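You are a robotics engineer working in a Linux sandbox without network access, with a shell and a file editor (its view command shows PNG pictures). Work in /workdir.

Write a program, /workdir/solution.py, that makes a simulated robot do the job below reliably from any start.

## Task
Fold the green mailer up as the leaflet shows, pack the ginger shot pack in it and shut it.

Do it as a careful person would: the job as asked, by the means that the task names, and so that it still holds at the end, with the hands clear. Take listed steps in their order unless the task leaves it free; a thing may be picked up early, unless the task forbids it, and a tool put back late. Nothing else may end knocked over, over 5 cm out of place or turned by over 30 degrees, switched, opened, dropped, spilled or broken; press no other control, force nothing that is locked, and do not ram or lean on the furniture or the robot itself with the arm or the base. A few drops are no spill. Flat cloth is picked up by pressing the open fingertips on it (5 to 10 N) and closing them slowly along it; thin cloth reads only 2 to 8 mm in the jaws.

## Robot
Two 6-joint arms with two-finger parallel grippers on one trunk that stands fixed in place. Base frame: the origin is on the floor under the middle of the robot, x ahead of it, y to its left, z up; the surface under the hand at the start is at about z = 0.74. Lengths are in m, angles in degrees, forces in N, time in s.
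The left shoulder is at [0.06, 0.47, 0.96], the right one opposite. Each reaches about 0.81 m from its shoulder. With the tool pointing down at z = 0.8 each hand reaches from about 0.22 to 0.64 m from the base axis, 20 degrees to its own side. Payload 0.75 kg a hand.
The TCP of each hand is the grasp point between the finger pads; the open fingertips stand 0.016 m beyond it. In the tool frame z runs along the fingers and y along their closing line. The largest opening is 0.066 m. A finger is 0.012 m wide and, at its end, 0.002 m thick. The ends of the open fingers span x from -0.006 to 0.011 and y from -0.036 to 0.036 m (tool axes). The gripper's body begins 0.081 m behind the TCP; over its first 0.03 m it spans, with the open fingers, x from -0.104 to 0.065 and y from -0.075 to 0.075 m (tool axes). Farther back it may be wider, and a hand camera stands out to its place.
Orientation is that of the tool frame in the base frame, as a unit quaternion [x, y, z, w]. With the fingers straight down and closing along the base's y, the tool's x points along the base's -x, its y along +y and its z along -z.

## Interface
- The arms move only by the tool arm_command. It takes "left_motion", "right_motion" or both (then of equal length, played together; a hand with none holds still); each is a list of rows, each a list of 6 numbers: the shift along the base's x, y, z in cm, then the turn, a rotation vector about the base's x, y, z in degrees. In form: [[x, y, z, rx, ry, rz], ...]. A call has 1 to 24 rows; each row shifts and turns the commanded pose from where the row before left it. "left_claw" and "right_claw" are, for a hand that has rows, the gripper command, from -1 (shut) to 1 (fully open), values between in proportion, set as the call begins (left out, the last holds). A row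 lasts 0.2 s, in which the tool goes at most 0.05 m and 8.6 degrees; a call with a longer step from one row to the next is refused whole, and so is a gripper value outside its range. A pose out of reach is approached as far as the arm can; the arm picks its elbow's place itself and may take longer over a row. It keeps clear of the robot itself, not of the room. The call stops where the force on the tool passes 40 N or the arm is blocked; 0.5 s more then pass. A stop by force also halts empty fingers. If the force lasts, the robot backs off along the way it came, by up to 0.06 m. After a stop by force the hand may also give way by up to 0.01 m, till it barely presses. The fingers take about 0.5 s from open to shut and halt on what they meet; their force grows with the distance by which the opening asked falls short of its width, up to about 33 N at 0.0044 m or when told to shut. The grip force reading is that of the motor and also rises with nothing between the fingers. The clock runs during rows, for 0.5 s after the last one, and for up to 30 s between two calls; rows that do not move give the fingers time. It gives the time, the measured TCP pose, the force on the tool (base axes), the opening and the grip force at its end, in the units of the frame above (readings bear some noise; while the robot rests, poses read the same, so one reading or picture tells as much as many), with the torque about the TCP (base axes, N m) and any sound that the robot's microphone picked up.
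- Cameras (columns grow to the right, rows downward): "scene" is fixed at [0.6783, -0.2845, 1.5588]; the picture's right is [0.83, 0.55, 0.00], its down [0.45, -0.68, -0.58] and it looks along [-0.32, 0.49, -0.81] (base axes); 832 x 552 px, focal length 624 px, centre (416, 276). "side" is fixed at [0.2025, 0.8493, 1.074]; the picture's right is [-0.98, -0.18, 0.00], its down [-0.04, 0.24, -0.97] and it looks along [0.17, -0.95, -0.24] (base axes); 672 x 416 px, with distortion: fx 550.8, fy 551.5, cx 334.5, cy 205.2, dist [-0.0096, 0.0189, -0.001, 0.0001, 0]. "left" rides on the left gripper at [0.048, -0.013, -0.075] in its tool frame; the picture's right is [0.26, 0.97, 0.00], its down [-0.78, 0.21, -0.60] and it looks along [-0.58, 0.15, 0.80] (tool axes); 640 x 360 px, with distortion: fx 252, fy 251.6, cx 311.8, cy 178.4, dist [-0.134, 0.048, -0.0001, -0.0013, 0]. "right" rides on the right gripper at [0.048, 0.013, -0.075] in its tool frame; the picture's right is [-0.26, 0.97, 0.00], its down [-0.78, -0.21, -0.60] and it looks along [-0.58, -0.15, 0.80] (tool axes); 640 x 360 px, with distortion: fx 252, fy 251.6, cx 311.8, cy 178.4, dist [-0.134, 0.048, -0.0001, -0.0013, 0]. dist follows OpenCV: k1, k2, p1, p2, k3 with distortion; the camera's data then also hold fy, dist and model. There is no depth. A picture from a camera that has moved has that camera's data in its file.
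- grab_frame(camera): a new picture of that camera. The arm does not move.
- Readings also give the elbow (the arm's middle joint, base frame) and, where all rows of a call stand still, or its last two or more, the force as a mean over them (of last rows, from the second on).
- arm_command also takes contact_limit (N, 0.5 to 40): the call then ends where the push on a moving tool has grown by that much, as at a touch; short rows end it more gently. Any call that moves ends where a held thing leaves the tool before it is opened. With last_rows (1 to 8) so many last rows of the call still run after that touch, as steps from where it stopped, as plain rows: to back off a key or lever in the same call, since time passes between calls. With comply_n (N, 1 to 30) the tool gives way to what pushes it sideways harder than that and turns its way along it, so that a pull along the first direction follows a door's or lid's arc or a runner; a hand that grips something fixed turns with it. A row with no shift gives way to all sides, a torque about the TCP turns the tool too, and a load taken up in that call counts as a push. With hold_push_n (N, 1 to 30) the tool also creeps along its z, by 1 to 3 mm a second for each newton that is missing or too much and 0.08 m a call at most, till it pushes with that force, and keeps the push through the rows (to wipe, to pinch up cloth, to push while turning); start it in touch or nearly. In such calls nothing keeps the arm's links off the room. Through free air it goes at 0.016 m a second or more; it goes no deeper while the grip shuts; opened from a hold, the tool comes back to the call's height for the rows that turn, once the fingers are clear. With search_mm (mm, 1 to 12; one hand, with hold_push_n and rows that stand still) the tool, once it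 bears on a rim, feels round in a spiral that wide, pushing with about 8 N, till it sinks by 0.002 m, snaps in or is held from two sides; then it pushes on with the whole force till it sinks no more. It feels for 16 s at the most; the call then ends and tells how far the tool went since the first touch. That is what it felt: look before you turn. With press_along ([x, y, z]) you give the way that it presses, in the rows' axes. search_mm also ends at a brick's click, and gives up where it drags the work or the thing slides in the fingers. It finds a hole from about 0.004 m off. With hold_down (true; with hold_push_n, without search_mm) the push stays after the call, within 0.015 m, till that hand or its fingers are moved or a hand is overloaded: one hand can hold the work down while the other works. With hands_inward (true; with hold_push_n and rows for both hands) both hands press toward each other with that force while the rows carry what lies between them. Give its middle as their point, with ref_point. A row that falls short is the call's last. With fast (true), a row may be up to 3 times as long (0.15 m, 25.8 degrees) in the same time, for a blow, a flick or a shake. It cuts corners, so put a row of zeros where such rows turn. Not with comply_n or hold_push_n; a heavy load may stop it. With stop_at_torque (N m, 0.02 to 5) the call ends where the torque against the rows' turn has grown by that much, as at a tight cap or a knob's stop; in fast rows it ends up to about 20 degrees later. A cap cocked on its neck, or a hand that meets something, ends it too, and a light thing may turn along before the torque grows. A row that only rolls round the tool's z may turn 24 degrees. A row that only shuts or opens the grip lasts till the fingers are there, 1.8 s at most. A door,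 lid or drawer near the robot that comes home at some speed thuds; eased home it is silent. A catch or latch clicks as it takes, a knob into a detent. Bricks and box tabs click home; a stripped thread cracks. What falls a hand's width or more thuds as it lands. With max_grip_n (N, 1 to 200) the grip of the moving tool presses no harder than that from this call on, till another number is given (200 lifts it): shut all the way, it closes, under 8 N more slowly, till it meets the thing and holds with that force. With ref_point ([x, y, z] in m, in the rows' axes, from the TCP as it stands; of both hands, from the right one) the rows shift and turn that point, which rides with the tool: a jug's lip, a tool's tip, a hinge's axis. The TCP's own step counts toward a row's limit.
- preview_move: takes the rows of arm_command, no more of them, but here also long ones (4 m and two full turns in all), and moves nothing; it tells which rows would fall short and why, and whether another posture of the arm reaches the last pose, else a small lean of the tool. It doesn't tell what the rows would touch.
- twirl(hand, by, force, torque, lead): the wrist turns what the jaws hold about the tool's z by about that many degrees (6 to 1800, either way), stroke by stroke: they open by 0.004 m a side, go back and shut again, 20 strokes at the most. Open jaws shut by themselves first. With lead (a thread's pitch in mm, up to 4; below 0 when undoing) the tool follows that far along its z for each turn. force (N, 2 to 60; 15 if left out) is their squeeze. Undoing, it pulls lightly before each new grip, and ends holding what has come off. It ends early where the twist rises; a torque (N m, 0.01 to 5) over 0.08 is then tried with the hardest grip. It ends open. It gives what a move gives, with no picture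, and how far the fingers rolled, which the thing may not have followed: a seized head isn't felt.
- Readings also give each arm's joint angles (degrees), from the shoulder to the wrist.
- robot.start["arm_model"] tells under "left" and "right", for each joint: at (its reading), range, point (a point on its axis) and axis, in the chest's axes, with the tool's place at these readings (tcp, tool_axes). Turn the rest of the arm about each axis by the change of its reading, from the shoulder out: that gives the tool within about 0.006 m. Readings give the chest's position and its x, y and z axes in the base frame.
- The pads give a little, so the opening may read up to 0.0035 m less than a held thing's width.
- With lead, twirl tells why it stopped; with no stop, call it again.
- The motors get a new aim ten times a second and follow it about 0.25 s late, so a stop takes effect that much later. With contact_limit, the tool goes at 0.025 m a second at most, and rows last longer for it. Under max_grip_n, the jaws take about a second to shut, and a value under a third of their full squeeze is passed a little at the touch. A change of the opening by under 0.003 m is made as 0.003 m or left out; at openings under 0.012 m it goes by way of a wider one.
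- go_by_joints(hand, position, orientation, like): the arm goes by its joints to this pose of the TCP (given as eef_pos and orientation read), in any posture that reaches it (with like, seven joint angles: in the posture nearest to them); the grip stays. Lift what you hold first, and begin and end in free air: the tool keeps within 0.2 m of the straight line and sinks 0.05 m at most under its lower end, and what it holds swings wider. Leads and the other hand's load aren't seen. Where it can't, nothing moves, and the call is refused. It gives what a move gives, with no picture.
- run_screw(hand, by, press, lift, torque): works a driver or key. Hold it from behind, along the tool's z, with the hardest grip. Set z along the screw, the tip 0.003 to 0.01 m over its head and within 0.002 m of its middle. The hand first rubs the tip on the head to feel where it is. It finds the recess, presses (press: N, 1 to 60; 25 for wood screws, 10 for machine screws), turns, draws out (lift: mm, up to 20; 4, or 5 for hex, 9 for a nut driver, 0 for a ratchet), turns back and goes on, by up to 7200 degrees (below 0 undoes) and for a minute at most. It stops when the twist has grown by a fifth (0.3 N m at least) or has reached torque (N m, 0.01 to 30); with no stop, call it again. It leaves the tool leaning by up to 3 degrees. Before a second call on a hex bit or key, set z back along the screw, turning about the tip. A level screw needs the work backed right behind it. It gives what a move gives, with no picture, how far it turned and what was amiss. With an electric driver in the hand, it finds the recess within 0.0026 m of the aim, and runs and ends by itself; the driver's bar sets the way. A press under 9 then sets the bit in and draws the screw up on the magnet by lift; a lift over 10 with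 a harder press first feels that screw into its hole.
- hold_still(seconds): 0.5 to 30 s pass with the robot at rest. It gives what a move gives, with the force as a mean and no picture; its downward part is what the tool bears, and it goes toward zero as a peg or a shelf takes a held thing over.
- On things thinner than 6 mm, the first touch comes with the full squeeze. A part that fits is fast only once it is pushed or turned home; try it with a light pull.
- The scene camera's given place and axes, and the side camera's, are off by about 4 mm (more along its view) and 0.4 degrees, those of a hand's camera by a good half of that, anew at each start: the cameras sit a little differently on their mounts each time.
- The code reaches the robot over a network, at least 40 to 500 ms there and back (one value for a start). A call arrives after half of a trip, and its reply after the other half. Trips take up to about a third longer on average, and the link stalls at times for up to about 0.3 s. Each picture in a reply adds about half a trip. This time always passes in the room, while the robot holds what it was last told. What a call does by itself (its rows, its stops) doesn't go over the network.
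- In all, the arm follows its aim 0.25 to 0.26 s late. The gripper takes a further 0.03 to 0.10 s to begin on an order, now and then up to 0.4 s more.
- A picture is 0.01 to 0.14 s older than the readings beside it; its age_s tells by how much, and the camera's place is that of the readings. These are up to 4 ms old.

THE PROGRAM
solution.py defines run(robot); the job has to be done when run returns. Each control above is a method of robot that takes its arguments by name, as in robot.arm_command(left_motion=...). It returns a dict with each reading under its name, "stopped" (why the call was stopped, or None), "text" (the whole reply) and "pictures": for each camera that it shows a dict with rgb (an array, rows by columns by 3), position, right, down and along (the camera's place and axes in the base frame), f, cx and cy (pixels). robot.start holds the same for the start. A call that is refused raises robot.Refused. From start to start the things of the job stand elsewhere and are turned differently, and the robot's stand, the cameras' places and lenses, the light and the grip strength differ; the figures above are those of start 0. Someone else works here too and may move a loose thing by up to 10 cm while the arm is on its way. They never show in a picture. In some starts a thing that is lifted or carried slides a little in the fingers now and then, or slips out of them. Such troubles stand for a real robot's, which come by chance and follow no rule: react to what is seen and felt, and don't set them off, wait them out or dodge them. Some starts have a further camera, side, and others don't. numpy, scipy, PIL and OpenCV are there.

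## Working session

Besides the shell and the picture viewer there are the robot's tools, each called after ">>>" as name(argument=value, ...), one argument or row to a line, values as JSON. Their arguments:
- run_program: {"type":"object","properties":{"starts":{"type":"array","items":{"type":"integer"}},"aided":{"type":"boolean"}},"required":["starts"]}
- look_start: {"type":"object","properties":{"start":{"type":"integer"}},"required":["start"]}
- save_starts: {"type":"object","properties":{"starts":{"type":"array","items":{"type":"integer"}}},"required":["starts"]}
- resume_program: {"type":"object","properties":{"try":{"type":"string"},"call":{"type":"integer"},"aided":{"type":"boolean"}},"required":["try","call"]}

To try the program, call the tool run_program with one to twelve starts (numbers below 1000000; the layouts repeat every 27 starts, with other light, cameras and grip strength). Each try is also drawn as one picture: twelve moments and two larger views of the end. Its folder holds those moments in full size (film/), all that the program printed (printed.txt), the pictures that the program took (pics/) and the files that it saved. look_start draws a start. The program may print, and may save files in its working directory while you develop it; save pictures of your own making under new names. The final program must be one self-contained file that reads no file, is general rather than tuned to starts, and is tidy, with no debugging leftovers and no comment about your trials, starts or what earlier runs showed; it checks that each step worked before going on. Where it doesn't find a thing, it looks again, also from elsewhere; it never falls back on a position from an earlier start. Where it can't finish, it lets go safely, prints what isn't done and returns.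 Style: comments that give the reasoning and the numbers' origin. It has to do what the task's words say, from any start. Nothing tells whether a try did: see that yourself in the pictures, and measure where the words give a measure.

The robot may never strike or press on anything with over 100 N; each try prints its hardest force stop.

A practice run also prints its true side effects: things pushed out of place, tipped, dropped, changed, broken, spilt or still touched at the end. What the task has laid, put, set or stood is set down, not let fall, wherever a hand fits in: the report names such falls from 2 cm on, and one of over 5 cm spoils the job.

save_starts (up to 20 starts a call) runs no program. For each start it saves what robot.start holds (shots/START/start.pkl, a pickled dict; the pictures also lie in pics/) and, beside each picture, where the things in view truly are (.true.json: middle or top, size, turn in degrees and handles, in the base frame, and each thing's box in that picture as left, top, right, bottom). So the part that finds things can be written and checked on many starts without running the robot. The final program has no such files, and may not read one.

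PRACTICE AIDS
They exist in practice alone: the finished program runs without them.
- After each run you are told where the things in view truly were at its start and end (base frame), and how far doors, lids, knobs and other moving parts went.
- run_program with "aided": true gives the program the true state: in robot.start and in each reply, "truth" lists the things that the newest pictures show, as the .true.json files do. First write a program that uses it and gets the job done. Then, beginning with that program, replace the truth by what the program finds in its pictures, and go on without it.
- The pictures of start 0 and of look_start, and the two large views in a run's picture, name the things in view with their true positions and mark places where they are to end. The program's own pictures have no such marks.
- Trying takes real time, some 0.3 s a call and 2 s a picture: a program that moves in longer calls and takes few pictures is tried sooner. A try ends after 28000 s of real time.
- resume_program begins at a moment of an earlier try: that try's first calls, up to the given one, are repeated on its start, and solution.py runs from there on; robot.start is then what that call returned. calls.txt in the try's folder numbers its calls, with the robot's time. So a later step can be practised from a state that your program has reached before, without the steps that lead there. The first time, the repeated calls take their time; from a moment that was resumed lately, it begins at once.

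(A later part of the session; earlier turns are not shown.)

View /workdir/view/a.png

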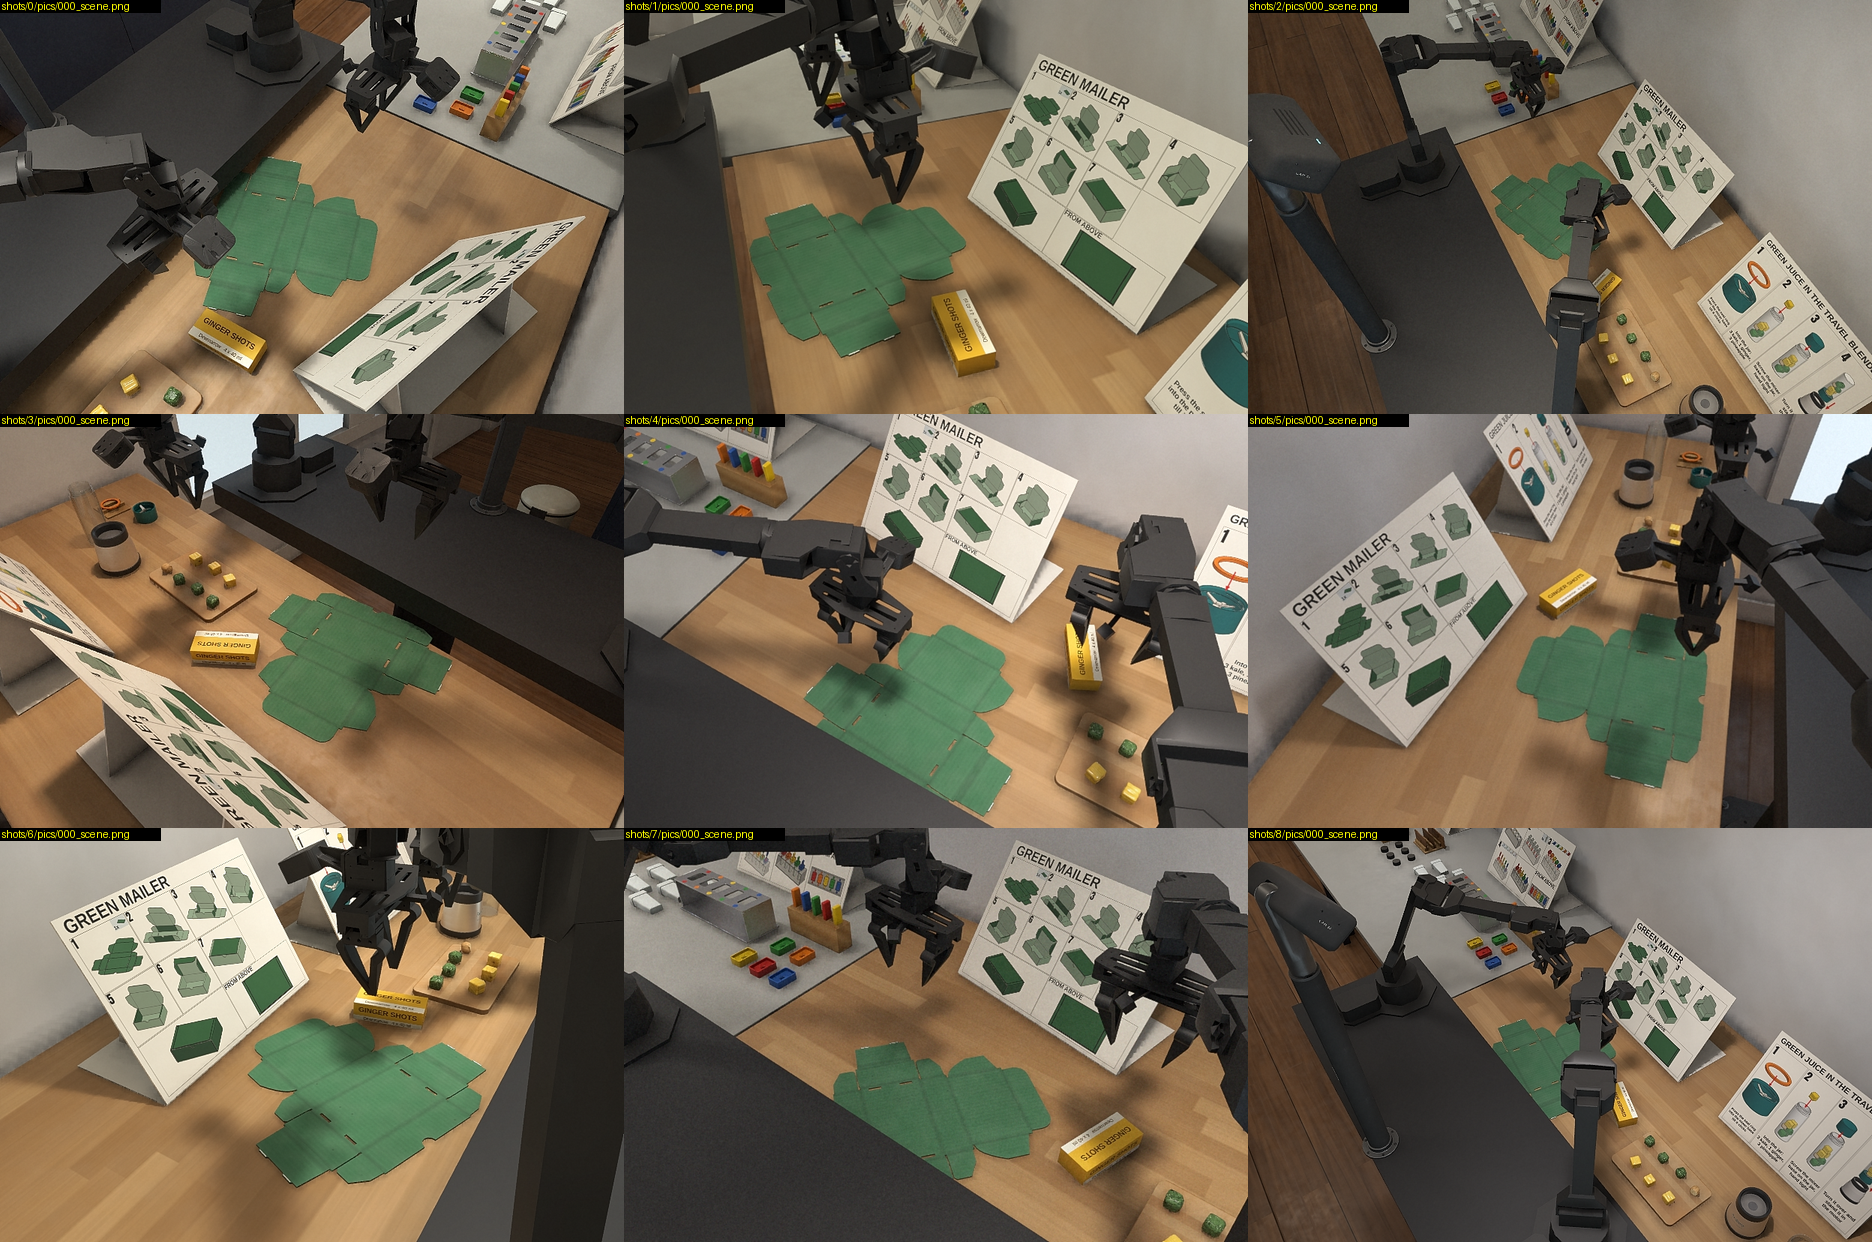

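View /workdir/view/b.png

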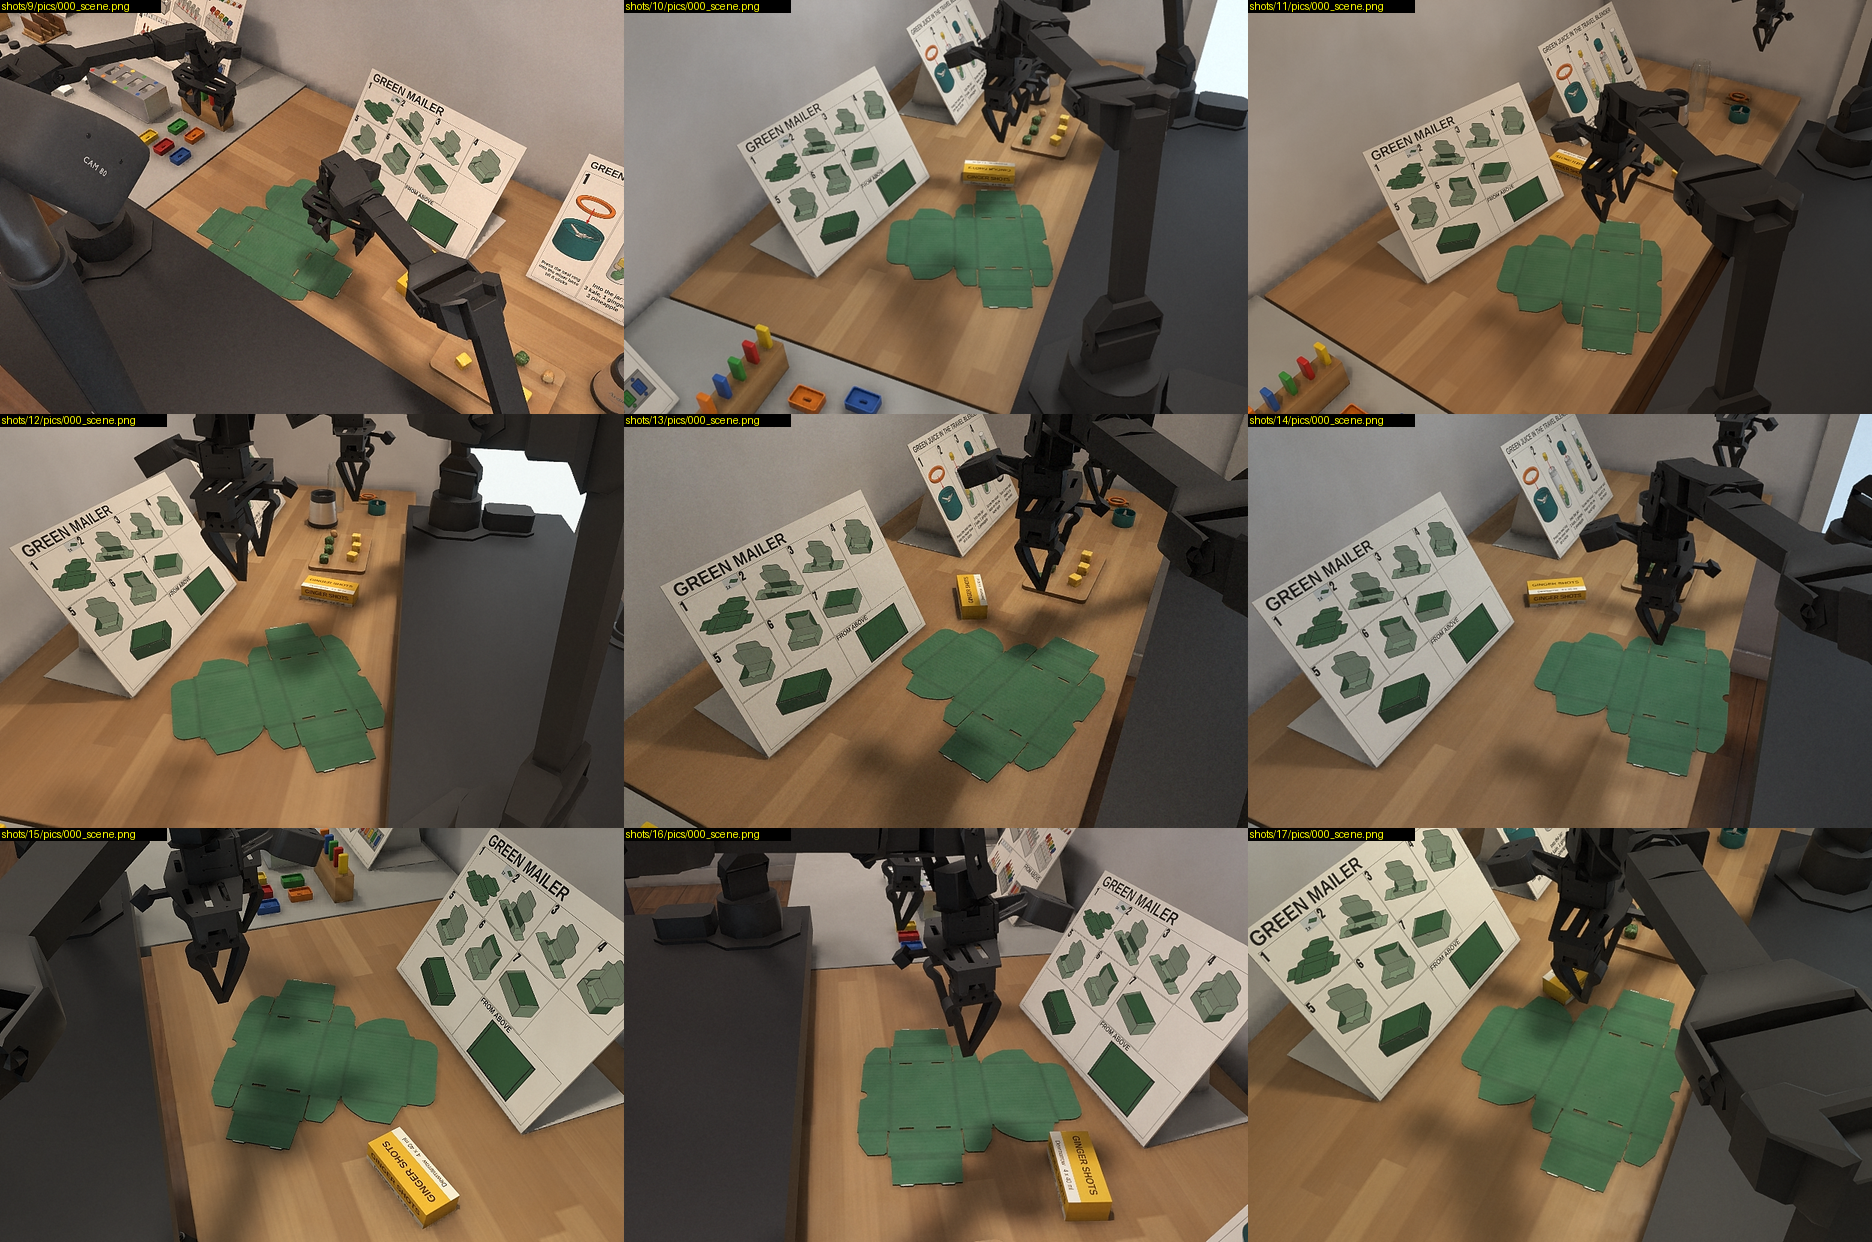

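View /workdir/view/c.png

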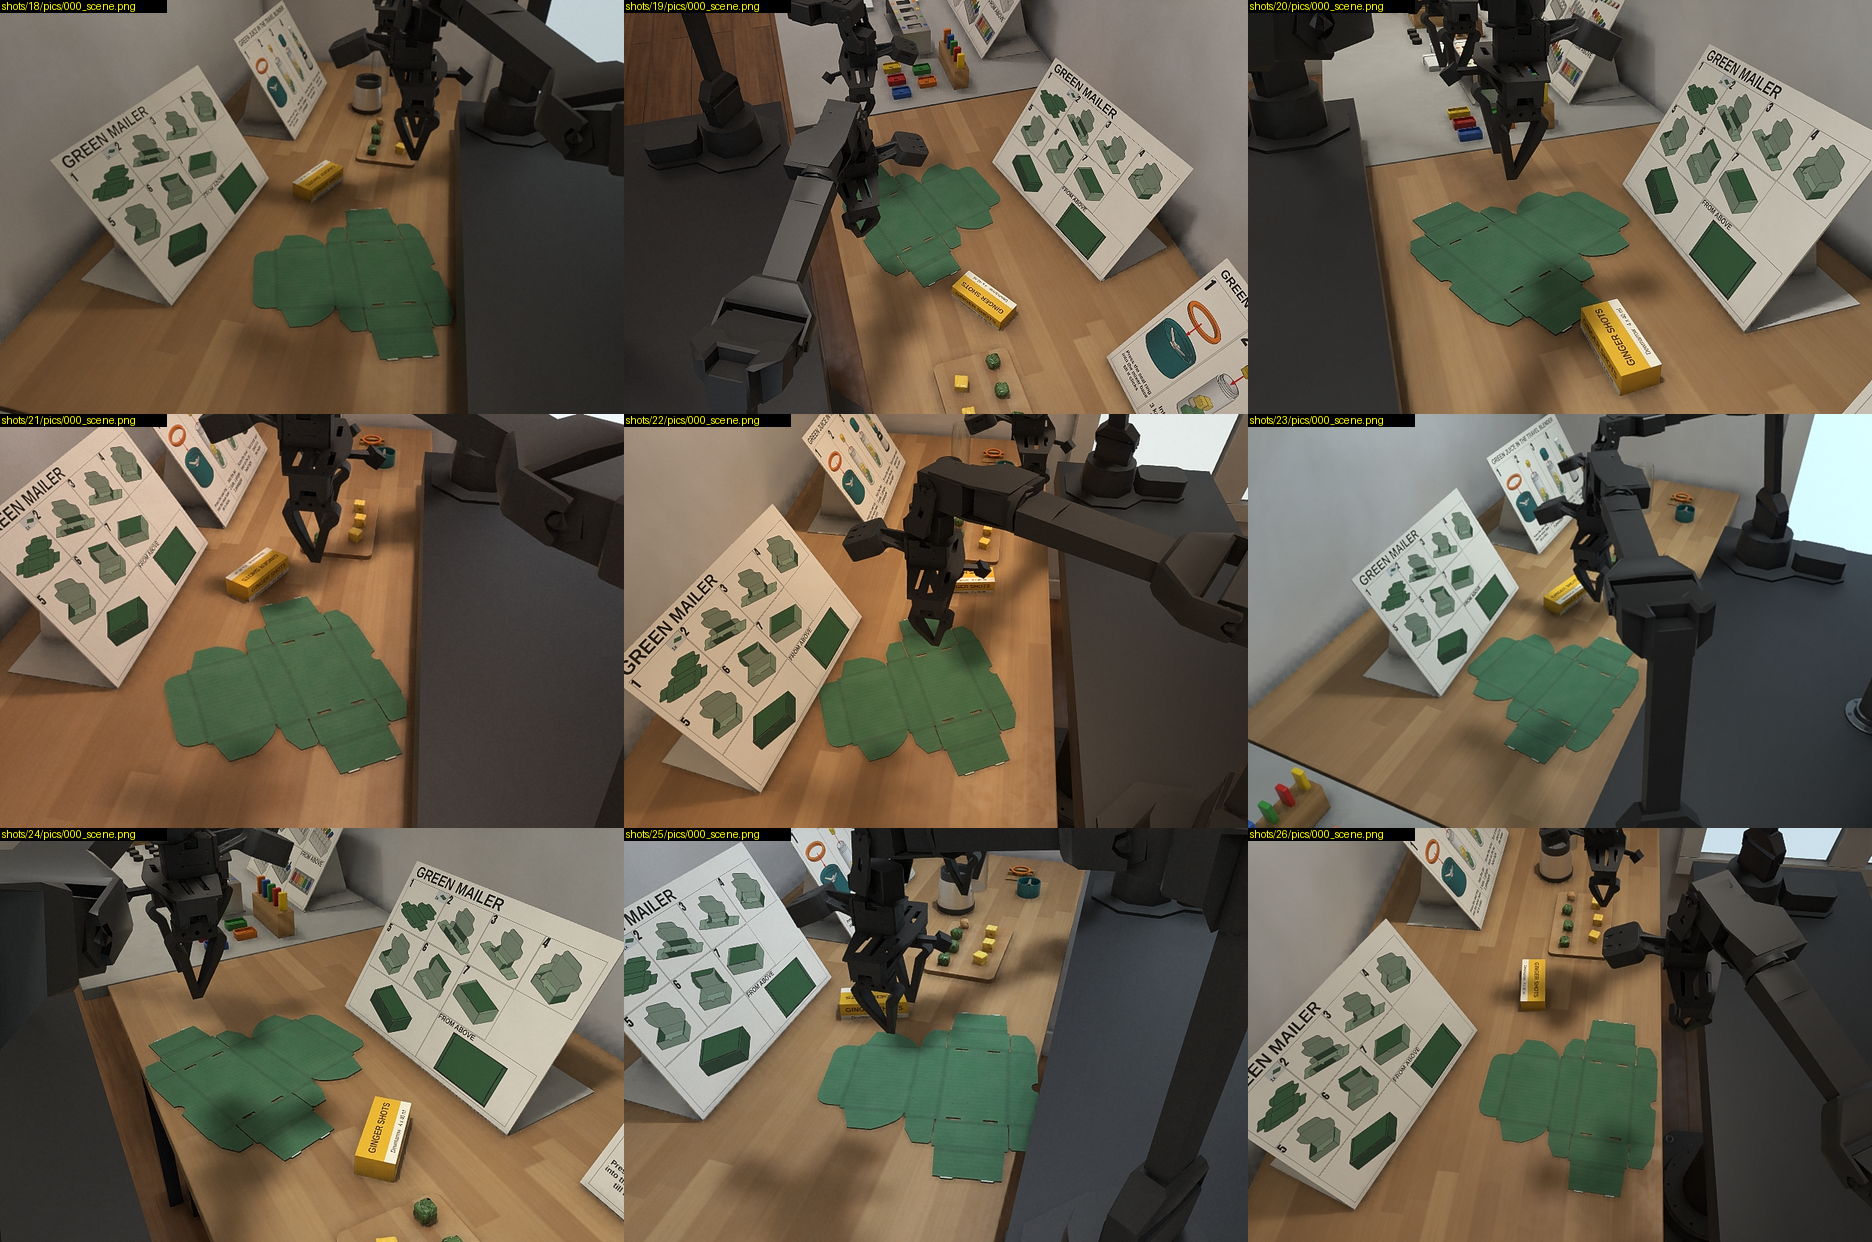

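```bash
cd /workdir; python3 -c "
import mujoco, cv2, scipy, numpy; print(mujoco.__version__, cv2.__version__, scipy.__version__, numpy.__version__)"
python3 - <<'E'
import json,glob
for s in range(29):
    T={}
    for f in glob.glob(f'shots/{s}/pics/*.true.json'):
        for t in json.load(open(f))['things']: T.setdefault(t['name'],t)
    m=T.get('green mailer');p=T.get('ginger shot pack');i=T.get('green mailer inside')
    print(s,m['centre'],m['size'],m['yaw'],'|',i and i['size'],'|',p and (p['centre'],p['size'],p['yaw']),len(glob.glob(f'shots/{s}/pics/*.true.json')))
    if s==26:
        for k,v in sorted(T.items()): print('   ',v)
E
python3 - <<'E'
from PIL import Image
im=Image.open('/workdir/shots/1/pics/000_scene.png').crop((440,50,832,460)).resize((1568,1640),Image.LANCZOS).save('/workdir/view/a.png')
E
```

```text
3.10.0 4.12.0 1.16.1 2.3.5
0 [0.283, 0.094, 0.741] [0.176, 0.105, 0.003] -70.0 | [0.132, 0.078] | ([0.393, -0.127, 0.758], [0.125, 0.054, 0.036], 5.0) 4
1 [0.311, 0.012, 0.741] [0.176, 0.105, 0.003] -81.0 | [0.132, 0.078] | ([0.465, -0.211, 0.758], [0.125, 0.054, 0.036], 86.0) 4
2 [0.34, 0.206, 0.741] [0.176, 0.105, 0.003] -69.0 | [0.132, 0.078] | ([0.368, -0.099, 0.758], [0.125, 0.054, 0.036], -158.0) 4
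3 [0.289, -0.012, 0.741] [0.176, 0.105, 0.003] -79.0 | [0.132, 0.078] | ([0.495, -0.179, 0.758], [0.125, 0.054, 0.036], -51.0) 4
4 [0.274, -0.063, 0.741] [0.176, 0.105, 0.003] -94.0 | [0.132, 0.078] | ([0.568, -0.273, 0.758], [0.125, 0.054, 0.036], 27.0) 4
5 [0.391, -0.025, 0.741] [0.176, 0.105, 0.003] -89.0 | [0.132, 0.078] | ([0.603, -0.212, 0.758], [0.125, 0.054, 0.036], -118.0) 4
6 [0.333, 0.093, 0.741] [0.176, 0.105, 0.003] -111.0 | [0.132, 0.078] | ([0.421, -0.131, 0.758], [0.125, 0.054, 0.036], -167.0) 4
7 [0.267, 0.012, 0.741] [0.176, 0.105, 0.003] -127.0 | [0.132, 0.078] | ([0.409, -0.276, 0.758], [0.125, 0.054, 0.036], 163.0) 4
8 [0.281, 0.052, 0.741] [0.176, 0.105, 0.003] -100.0 | [0.132, 0.078] | ([0.394, -0.21, 0.758], [0.125, 0.054, 0.036], 71.0) 4
9 [0.314, 0.214, 0.741] [0.176, 0.105, 0.003] -84.0 | [0.132, 0.078] | ([0.448, -0.11, 0.758], [0.125, 0.054, 0.036], -9.0) 4
10 [0.326, 0.103, 0.741] [0.176, 0.105, 0.003] -68.0 | [0.132, 0.078] | ([0.427, -0.116, 0.758], [0.125, 0.054, 0.036], 15.0) 4
11 [0.383, 0.127, 0.741] [0.176, 0.105, 0.003] -67.0 | [0.132, 0.078] | ([0.661, -0.173, 0.758], [0.125, 0.054, 0.036], 0.0) 4
12 [0.324, 0.113, 0.741] [0.176, 0.105, 0.003] -63.0 | [0.132, 0.078] | ([0.34, -0.195, 0.758], [0.125, 0.054, 0.036], 172.0) 4
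13 [0.339, 0.064, 0.741] [0.176, 0.105, 0.003] -103.0 | [0.132, 0.078] | ([0.548, -0.167, 0.758], [0.125, 0.054, 0.036], -60.0) 4
14 [0.332, -0.045, 0.741] [0.176, 0.105, 0.003] -83.0 | [0.132, 0.078] | ([0.639, -0.229, 0.758], [0.125, 0.054, 0.036], -149.0) 4
15 [0.388, 0.069, 0.741] [0.176, 0.105, 0.003] -118.0 | [0.132, 0.078] | ([0.48, -0.217, 0.758], [0.125, 0.054, 0.036], 104.0) 4
16 [0.362, -0.028, 0.741] [0.176, 0.105, 0.003] -96.0 | [0.132, 0.078] | ([0.538, -0.243, 0.758], [0.125, 0.054, 0.036], -98.0) 4
17 [0.297, 0.07, 0.741] [0.176, 0.105, 0.003] -89.0 | [0.132, 0.078] | ([0.436, -0.109, 0.758], [0.125, 0.054, 0.036], 72.0) 4
18 [0.302, 0.006, 0.741] [0.176, 0.105, 0.003] -72.0 | [0.132, 0.078] | ([0.485, -0.238, 0.758], [0.125, 0.054, 0.036], 65.0) 4
19 [0.396, 0.204, 0.741] [0.176, 0.105, 0.003] -75.0 | [0.132, 0.078] | ([0.509, -0.064, 0.758], [0.125, 0.054, 0.036], 122.0) 4
20 [0.356, 0.056, 0.741] [0.176, 0.105, 0.003] -68.0 | [0.132, 0.078] | ([0.449, -0.194, 0.758], [0.125, 0.054, 0.036], 91.0) 4
21 [0.325, 0.056, 0.741] [0.176, 0.105, 0.003] -60.0 | [0.132, 0.078] | ([0.481, -0.165, 0.758], [0.125, 0.054, 0.036], 65.0) 4
22 [0.4, 0.157, 0.741] [0.176, 0.105, 0.003] -63.0 | [0.132, 0.078] | ([0.391, -0.134, 0.758], [0.125, 0.054, 0.036], -171.0) 4
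23 [0.337, 0.075, 0.741] [0.176, 0.105, 0.003] -98.0 | [0.132, 0.078] | ([0.486, -0.222, 0.758], [0.125, 0.054, 0.036], -104.0) 4
24 [0.367, 0.115, 0.741] [0.176, 0.105, 0.003] -74.0 | [0.132, 0.078] | ([0.508, -0.115, 0.758], [0.125, 0.054, 0.036], 46.0) 4
25 [0.284, 0.126, 0.741] [0.176, 0.105, 0.003] -80.0 | [0.132, 0.078] | ([0.513, -0.018, 0.758], [0.125, 0.054, 0.036], 21.0) 4
26 [0.358, 0.054, 0.741] [0.176, 0.105, 0.003] -93.0 | [0.132, 0.078] | ([0.537, -0.212, 0.758], [0.125, 0.054, 0.036], 97.0) 4
    {'name': 'ginger shot pack', 'centre': [0.537, -0.212, 0.758], 'size': [0.125, 0.054, 0.036], 'yaw': 97.0, 'tilt': 0, 'foot_top_z': [0.74, 0.776], 'box': [365, 190, 397, 222]}
    {'name': 'green mailer', 'centre': [0.358, 0.054, 0.741], 'size': [0.176, 0.105, 0.003], 'yaw': -93.0, 'tilt': 0, 'foot_top_z': [0.74, 0.743], 'box': [369, 248, 446, 296]}
    {'name': 'green mailer front wall', 'centre': [0.282, 0.058, 0.741], 'moves': 'turns', 'axis': [0.05, 1.0, 0.0], 'pivot': [0.306, 0.057, 0.741], 'now': 0.0, 'shut_open': [90.0, 0.0], 'box': [416, 259, 465, 302]}
    {'name': 'green mailer inside', 'top': [0.362, 0.054, 0.743], 'size': [0.132, 0.078], 'yaw': -93.0}
    {'name': 'green mailer left front ear', 'centre': [0.288, 0.165, 0.741], 'handles': [[0.293, 0.183, 0.741]], 'moves': 'turns', 'axis': [1.0, -0.05, 0.0], 'pivot': [0.285, 0.143, 0.741], 'now': -0.0, 'shut_open': [90.0, 0.0], 'box': [409, 294, 437, 311]}
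    {'name': 'green mailer right back ear', 'centre': [0.428, -0.057, 0.741], 'handles': [[0.423, -0.074, 0.741]], 'moves': 'turns', 'axis': [-1.0, 0.05, 0.0], 'pivot': [0.431, -0.034, 0.741], 'now': 0.0, 'shut_open': [90.0, 0.0], 'box': [385, 237, 409, 248]}
    {'name': 'green mailer right front ear', 'centre': [0.278, -0.05, 0.741], 'handles': [[0.281, -0.068, 0.741]], 'moves': 'turns', 'axis': [-1.0, 0.05, 0.0], 'pivot': [0.277, -0.027, 0.741], 'now': -0.0, 'shut_open': [90.0, 0.0], 'box': [446, 251, 467, 264]}
    {'name': 'green mailer right inner wall', 'centre': [0.35, -0.112, 0.741], 'handles': [[0.349, -0.128, 0.741]], 'moves': 'turns', 'axis': [-1.0, 0.05, 0.0], 'pivot': [0.351, -0.089, 0.741], 'now': 0.0, 'shut_open': [90.0, 0.0], 'box': [414, 231, 457, 249]}
    {'name': 'green mailer right lid wing', 'centre': [0.506, -0.047, 0.741], 'handles': [[0.517, -0.061, 0.741]], 'moves': 'turns', 'axis': [-1.0, 0.05, 0.0], 'pivot': [0.504, -0.03, 0.741], 'now': 0.0, 'shut_open': [90.0, 0.0], 'box': [348, 231, 382, 244]}
    {'name': 'green mailer right outer wall', 'centre': [0.353, -0.058, 0.741], 'moves': 'turns', 'axis': [-1.0, 0.05, 0.0], 'pivot': [0.354, -0.034, 0.741], 'now': 0.0, 'shut_open': [90.0, 0.0], 'box': [403, 240, 453, 259]}
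    {'name': 'green mailer right wall top', 'centre': [0.351, -0.085, 0.741], 'moves': 'turns', 'axis': [-1.0, 0.05, 0.0], 'pivot': [0.352, -0.082, 0.741], 'now': 0.0, 'shut_open': [90.0, 0.0], 'box': [413, 239, 452, 249]}
    {'name': 'kale wad', 'centre': [0.481, -0.35, 0.764], 'size': [0.023, 0.023, 0.023], 'yaw': -85.0, 'tilt': 0, 'foot_top_z': [0.752, 0.775], 'box': [414, 186, 423, 195]}
    {'name': 'pineapple cube', 'centre': [0.41, -0.375, 0.764], 'size': [0.023, 0.023, 0.023], 'yaw': -111.0, 'tilt': 0, 'foot_top_z': [0.752, 0.775], 'box': [439, 186, 451, 197]}
    {'name': 'small chopping board', 'centre': [0.445, -0.435, 0.746], 'size': [0.23, 0.15, 0.012], 'yaw': -90.0, 'tilt': 0, 'foot_top_z': [0.74, 0.752], 'box': [403, 172, 473, 208]}
27 [0.283, 0.094, 0.741] [0.176, 0.105, 0.003] -70.0 | [0.132, 0.078] | ([0.393, -0.127, 0.758], [0.125, 0.054, 0.036], 5.0) 4
28 [0.311, 0.012, 0.741] [0.176, 0.105, 0.003] -81.0 | [0.132, 0.078] | ([0.465, -0.211, 0.758], [0.125, 0.054, 0.036], 86.0) 4
```

View /workdir/view/a.png

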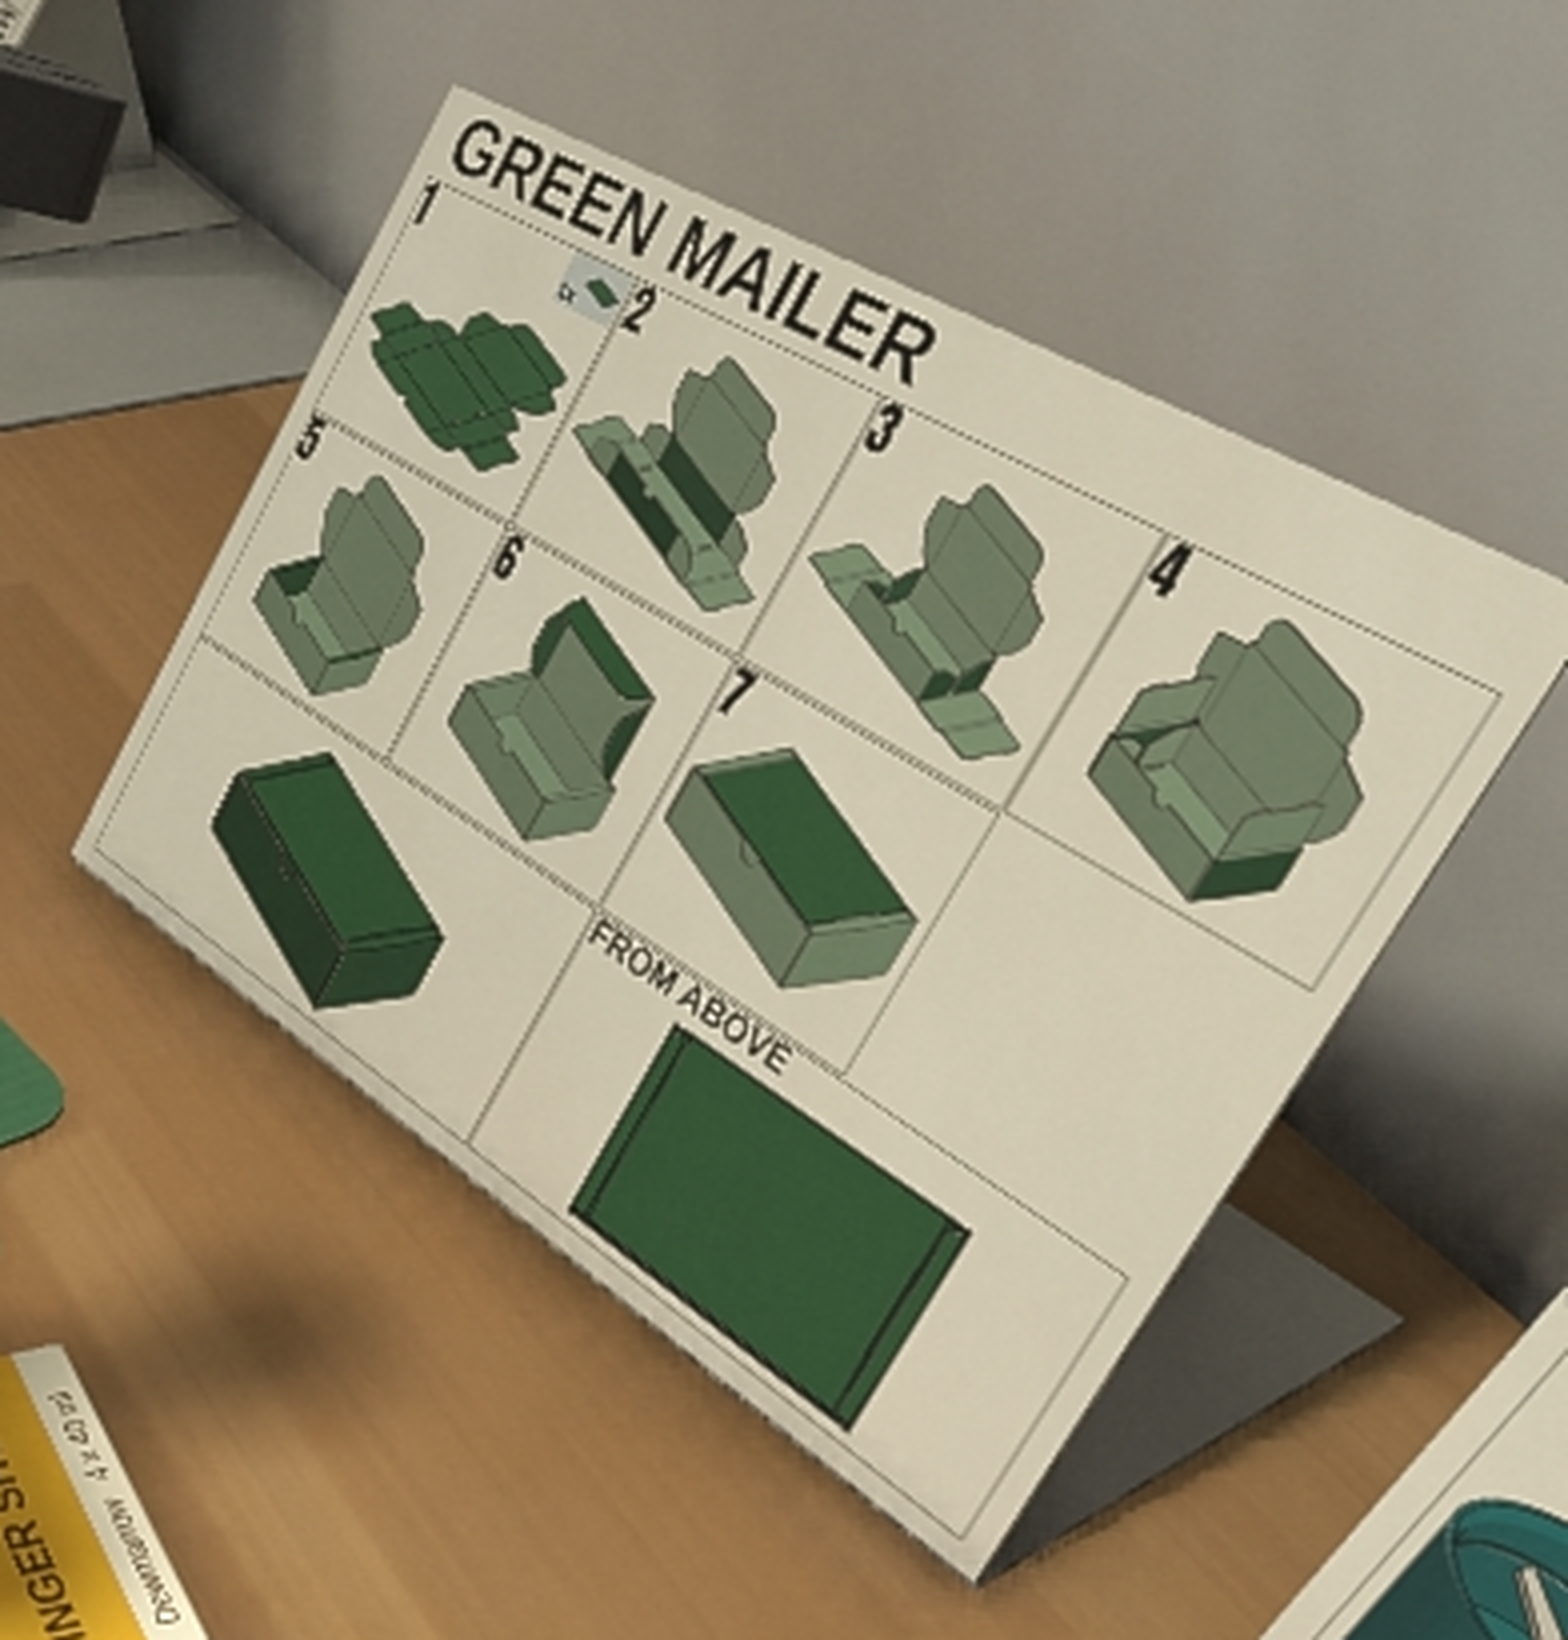

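```bash
cd /workdir; cat > tools/common.py <<'E'
import numpy as np, cv2, json, glob, pickle
def truth(s):
    T={}
    for f in glob.glob(f'/workdir/shots/{s}/pics/*.true.json'):
        for t in json.load(open(f))['things']: T.setdefault(t['name'],t)
    return T
def start(s): return pickle.load(open(f'/workdir/shots/{s}/start.pkl','rb'))
def project(cam,P):
    d=np.asarray(P,float)-np.asarray(cam['position'])
    x=d@np.asarray(cam['right']);y=d@np.asarray(cam['down']);z=d@np.asarray(cam['along'])
    x=x/z;y=y/z
    if 'dist' in cam:
        k1,k2,p1,p2,k3=cam['dist'];r2=x*x+y*y;k=1+k1*r2+k2*r2*r2+k3*r2**3
        x,y=x*k+2*p1*x*y+p2*(r2+2*x*x),y*k+p1*(r2+2*y*y)+2*p2*x*y
    return np.stack([cam['f']*x+cam['cx'],cam.get('fy',cam['f'])*y+cam['cy']],-1)
E
python3 - <<'E'
import sys; sys.path.insert(0,'tools')
from common import *
import collections
acc=collections.defaultdict(lambda: collections.defaultdict(list))
for s in range(27):
    T=truth(s); m=T['green mailer']
    # angle from pivots
    th=np.radians(m['yaw']+90)
    if 'green mailer tuck flap' in T:
        d=np.array(T['green mailer tuck flap']['handles'][0])-m['centre']; th=np.arctan2(d[1],d[0])
    R=np.array([[np.cos(th),-np.sin(th),0],[np.sin(th),np.cos(th),0],[0,0,1]]);c=np.array(m['centre']);c[2]=.74
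    for k,t in T.items():
        if k.startswith('green'):
            for key in('centre','pivot','top'):
                if key in t: acc[k][key].append((np.array(t[key])-c)@R)
            if 'handles' in t: acc[k]['handle'].append((np.array(t['handles'][0])-c)@R)
            if 'axis' in t: acc[k]['axis'].append(np.array(t['axis'])@R)
for k in sorted(acc):
    print(k,{a:(np.round(np.mean(b,0)*(1000 if a!='axis' else 1),1).tolist()) for a,b in acc[k].items()})
# rectify
ims=[]
for s in (1,6,13,15,16,21,24,26,12):
    T=truth(s); m=T['green mailer']; cam=start(s)['pictures']['scene']
    d=np.array(T['green mailer tuck flap']['handles'][0])-m['centre']; th=np.arctan2(d[1],d[0])
    R=np.array([[np.cos(th),-np.sin(th),0],[np.sin(th),np.cos(th),0],[0,0,1]]);c=np.array(m['centre']);c[2]=.743
    X,Y=np.meshgrid(np.arange(260,-120,-.5)/1000,np.arange(210,-210,-.5)/1000,indexing='ij')
    P=np.stack([X,Y,0*X],-1)@R.T+c
    uv=project(cam,P).astype(np.float32)
    ims.append(cv2.remap(cam['rgb'],uv[...,0],uv[...,1],cv2.INTER_CUBIC))
# align and average
ref=ims[3]
def g(i): i=i.astype(np.float32); return cv2.GaussianBlur(np.clip((i[...,1]-i[...,0])/(i.sum(-1)+10)*5,-.3,.3),(0,0),2)
out=[]
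for i in ims:
    W=np.eye(3,dtype=np.float32)
    try:
        _,W=cv2.findTransformECC(g(ref),g(i),W,cv2.MOTION_HOMOGRAPHY,(3,200,1e-6),None,9)
    except Exception as e: print('f');continue
    out.append(cv2.warpPerspective(i,W,(i.shape[1],i.shape[0]),flags=cv2.INTER_CUBIC|cv2.WARP_INVERSE_MAP))
a=np.mean(out,0).astype(np.uint8)
cv2.imwrite('view/a.png',cv2.resize(a[...,::-1],None,fx=2,fy=2,interpolation=cv2.INTER_CUBIC))
E
```

```text
green mailer {'centre': [0.0, 0.0, 1.0]}
green mailer back wall {'centre': [76.7, 0.1, 1.0], 'pivot': [52.6, -0.0, 1.0], 'axis': [0.0, -1.0, 0.0]}
green mailer front wall {'centre': [-76.2, -0.2, 1.0], 'pivot': [-52.4, -0.1, 1.0], 'axis': [-0.0, 1.0, 0.0]}
green mailer inside {'top': [4.1, -0.0, 3.0]}
green mailer left back ear {'centre': [75.2, 107.5, 1.0], 'pivot': [77.2, 84.9, 1.0], 'handle': [71.2, 125.5, 1.0], 'axis': [1.0, 0.0, 0.0]}
green mailer left front ear {'centre': [-75.3, 107.3, 1.0], 'pivot': [-77.4, 84.7, 1.0], 'handle': [-71.3, 125.2, 1.0], 'axis': [1.0, 0.0, 0.0]}
green mailer left inner wall {'centre': [-0.2, 166.7, 1.0], 'pivot': [-0.2, 143.1, 1.0], 'handle': [-0.2, 182.5, 1.0], 'axis': [1.0, 0.0, 0.0]}
green mailer left lid wing {'centre': [152.7, 94.3, 1.0], 'pivot': [149.8, 77.2, 1.0], 'handle': [164.2, 108.1, 1.0], 'axis': [1.0, 0.0, 0.0]}
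green mailer left outer wall {'centre': [-0.1, 112.4, 1.0], 'pivot': [-0.1, 88.3, 1.0], 'axis': [1.0, 0.0, 0.0]}
green mailer left wall top {'centre': [-0.0, 139.8, 1.0], 'pivot': [-0.0, 136.2, 1.0], 'axis': [1.0, 0.0, 0.0]}
green mailer lid {'centre': [151.5, 0.1, 1.0], 'pivot': [100.6, -0.0, 1.0], 'axis': [0.0, -1.0, 0.0]}
green mailer right back ear {'centre': [75.3, -107.4, 1.0], 'pivot': [77.3, -84.8, 1.0], 'handle': [71.4, -125.3, 1.0], 'axis': [-1.0, -0.0, 0.0]}
green mailer right front ear {'centre': [-75.0, -107.7, 1.0], 'pivot': [-76.9, -84.9, 1.0], 'handle': [-71.0, -125.4, 1.0], 'axis': [-1.0, -0.0, 0.0]}
green mailer right inner wall {'centre': [0.4, -166.6, 1.0], 'pivot': [0.3, -143.1, 1.0], 'handle': [0.3, -182.3, 1.0], 'axis': [-1.0, -0.0, 0.0]}
green mailer right lid wing {'centre': [153.0, -94.0, 1.0], 'pivot': [150.0, -76.9, 1.0], 'handle': [164.3, -107.9, 1.0], 'axis': [-1.0, -0.0, 0.0]}
green mailer right outer wall {'centre': [0.3, -112.5, 1.0], 'pivot': [0.2, -88.2, 1.0], 'axis': [-1.0, -0.0, 0.0]}
green mailer right wall top {'centre': [0.3, -139.8, 1.0], 'pivot': [0.4, -136.3, 1.0], 'axis': [-1.0, -0.0, 0.0]}
green mailer tuck flap {'centre': [222.9, -0.3, 1.0], 'pivot': [202.3, -0.1, 1.0], 'handle': [235.2, -0.0, 1.0], 'axis': [0.0, -1.0, 0.0]}Traceback (most recent call last):
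  File "<stdin>", line 24, in <module>
KeyError: 'green mailer tuck flap'
```

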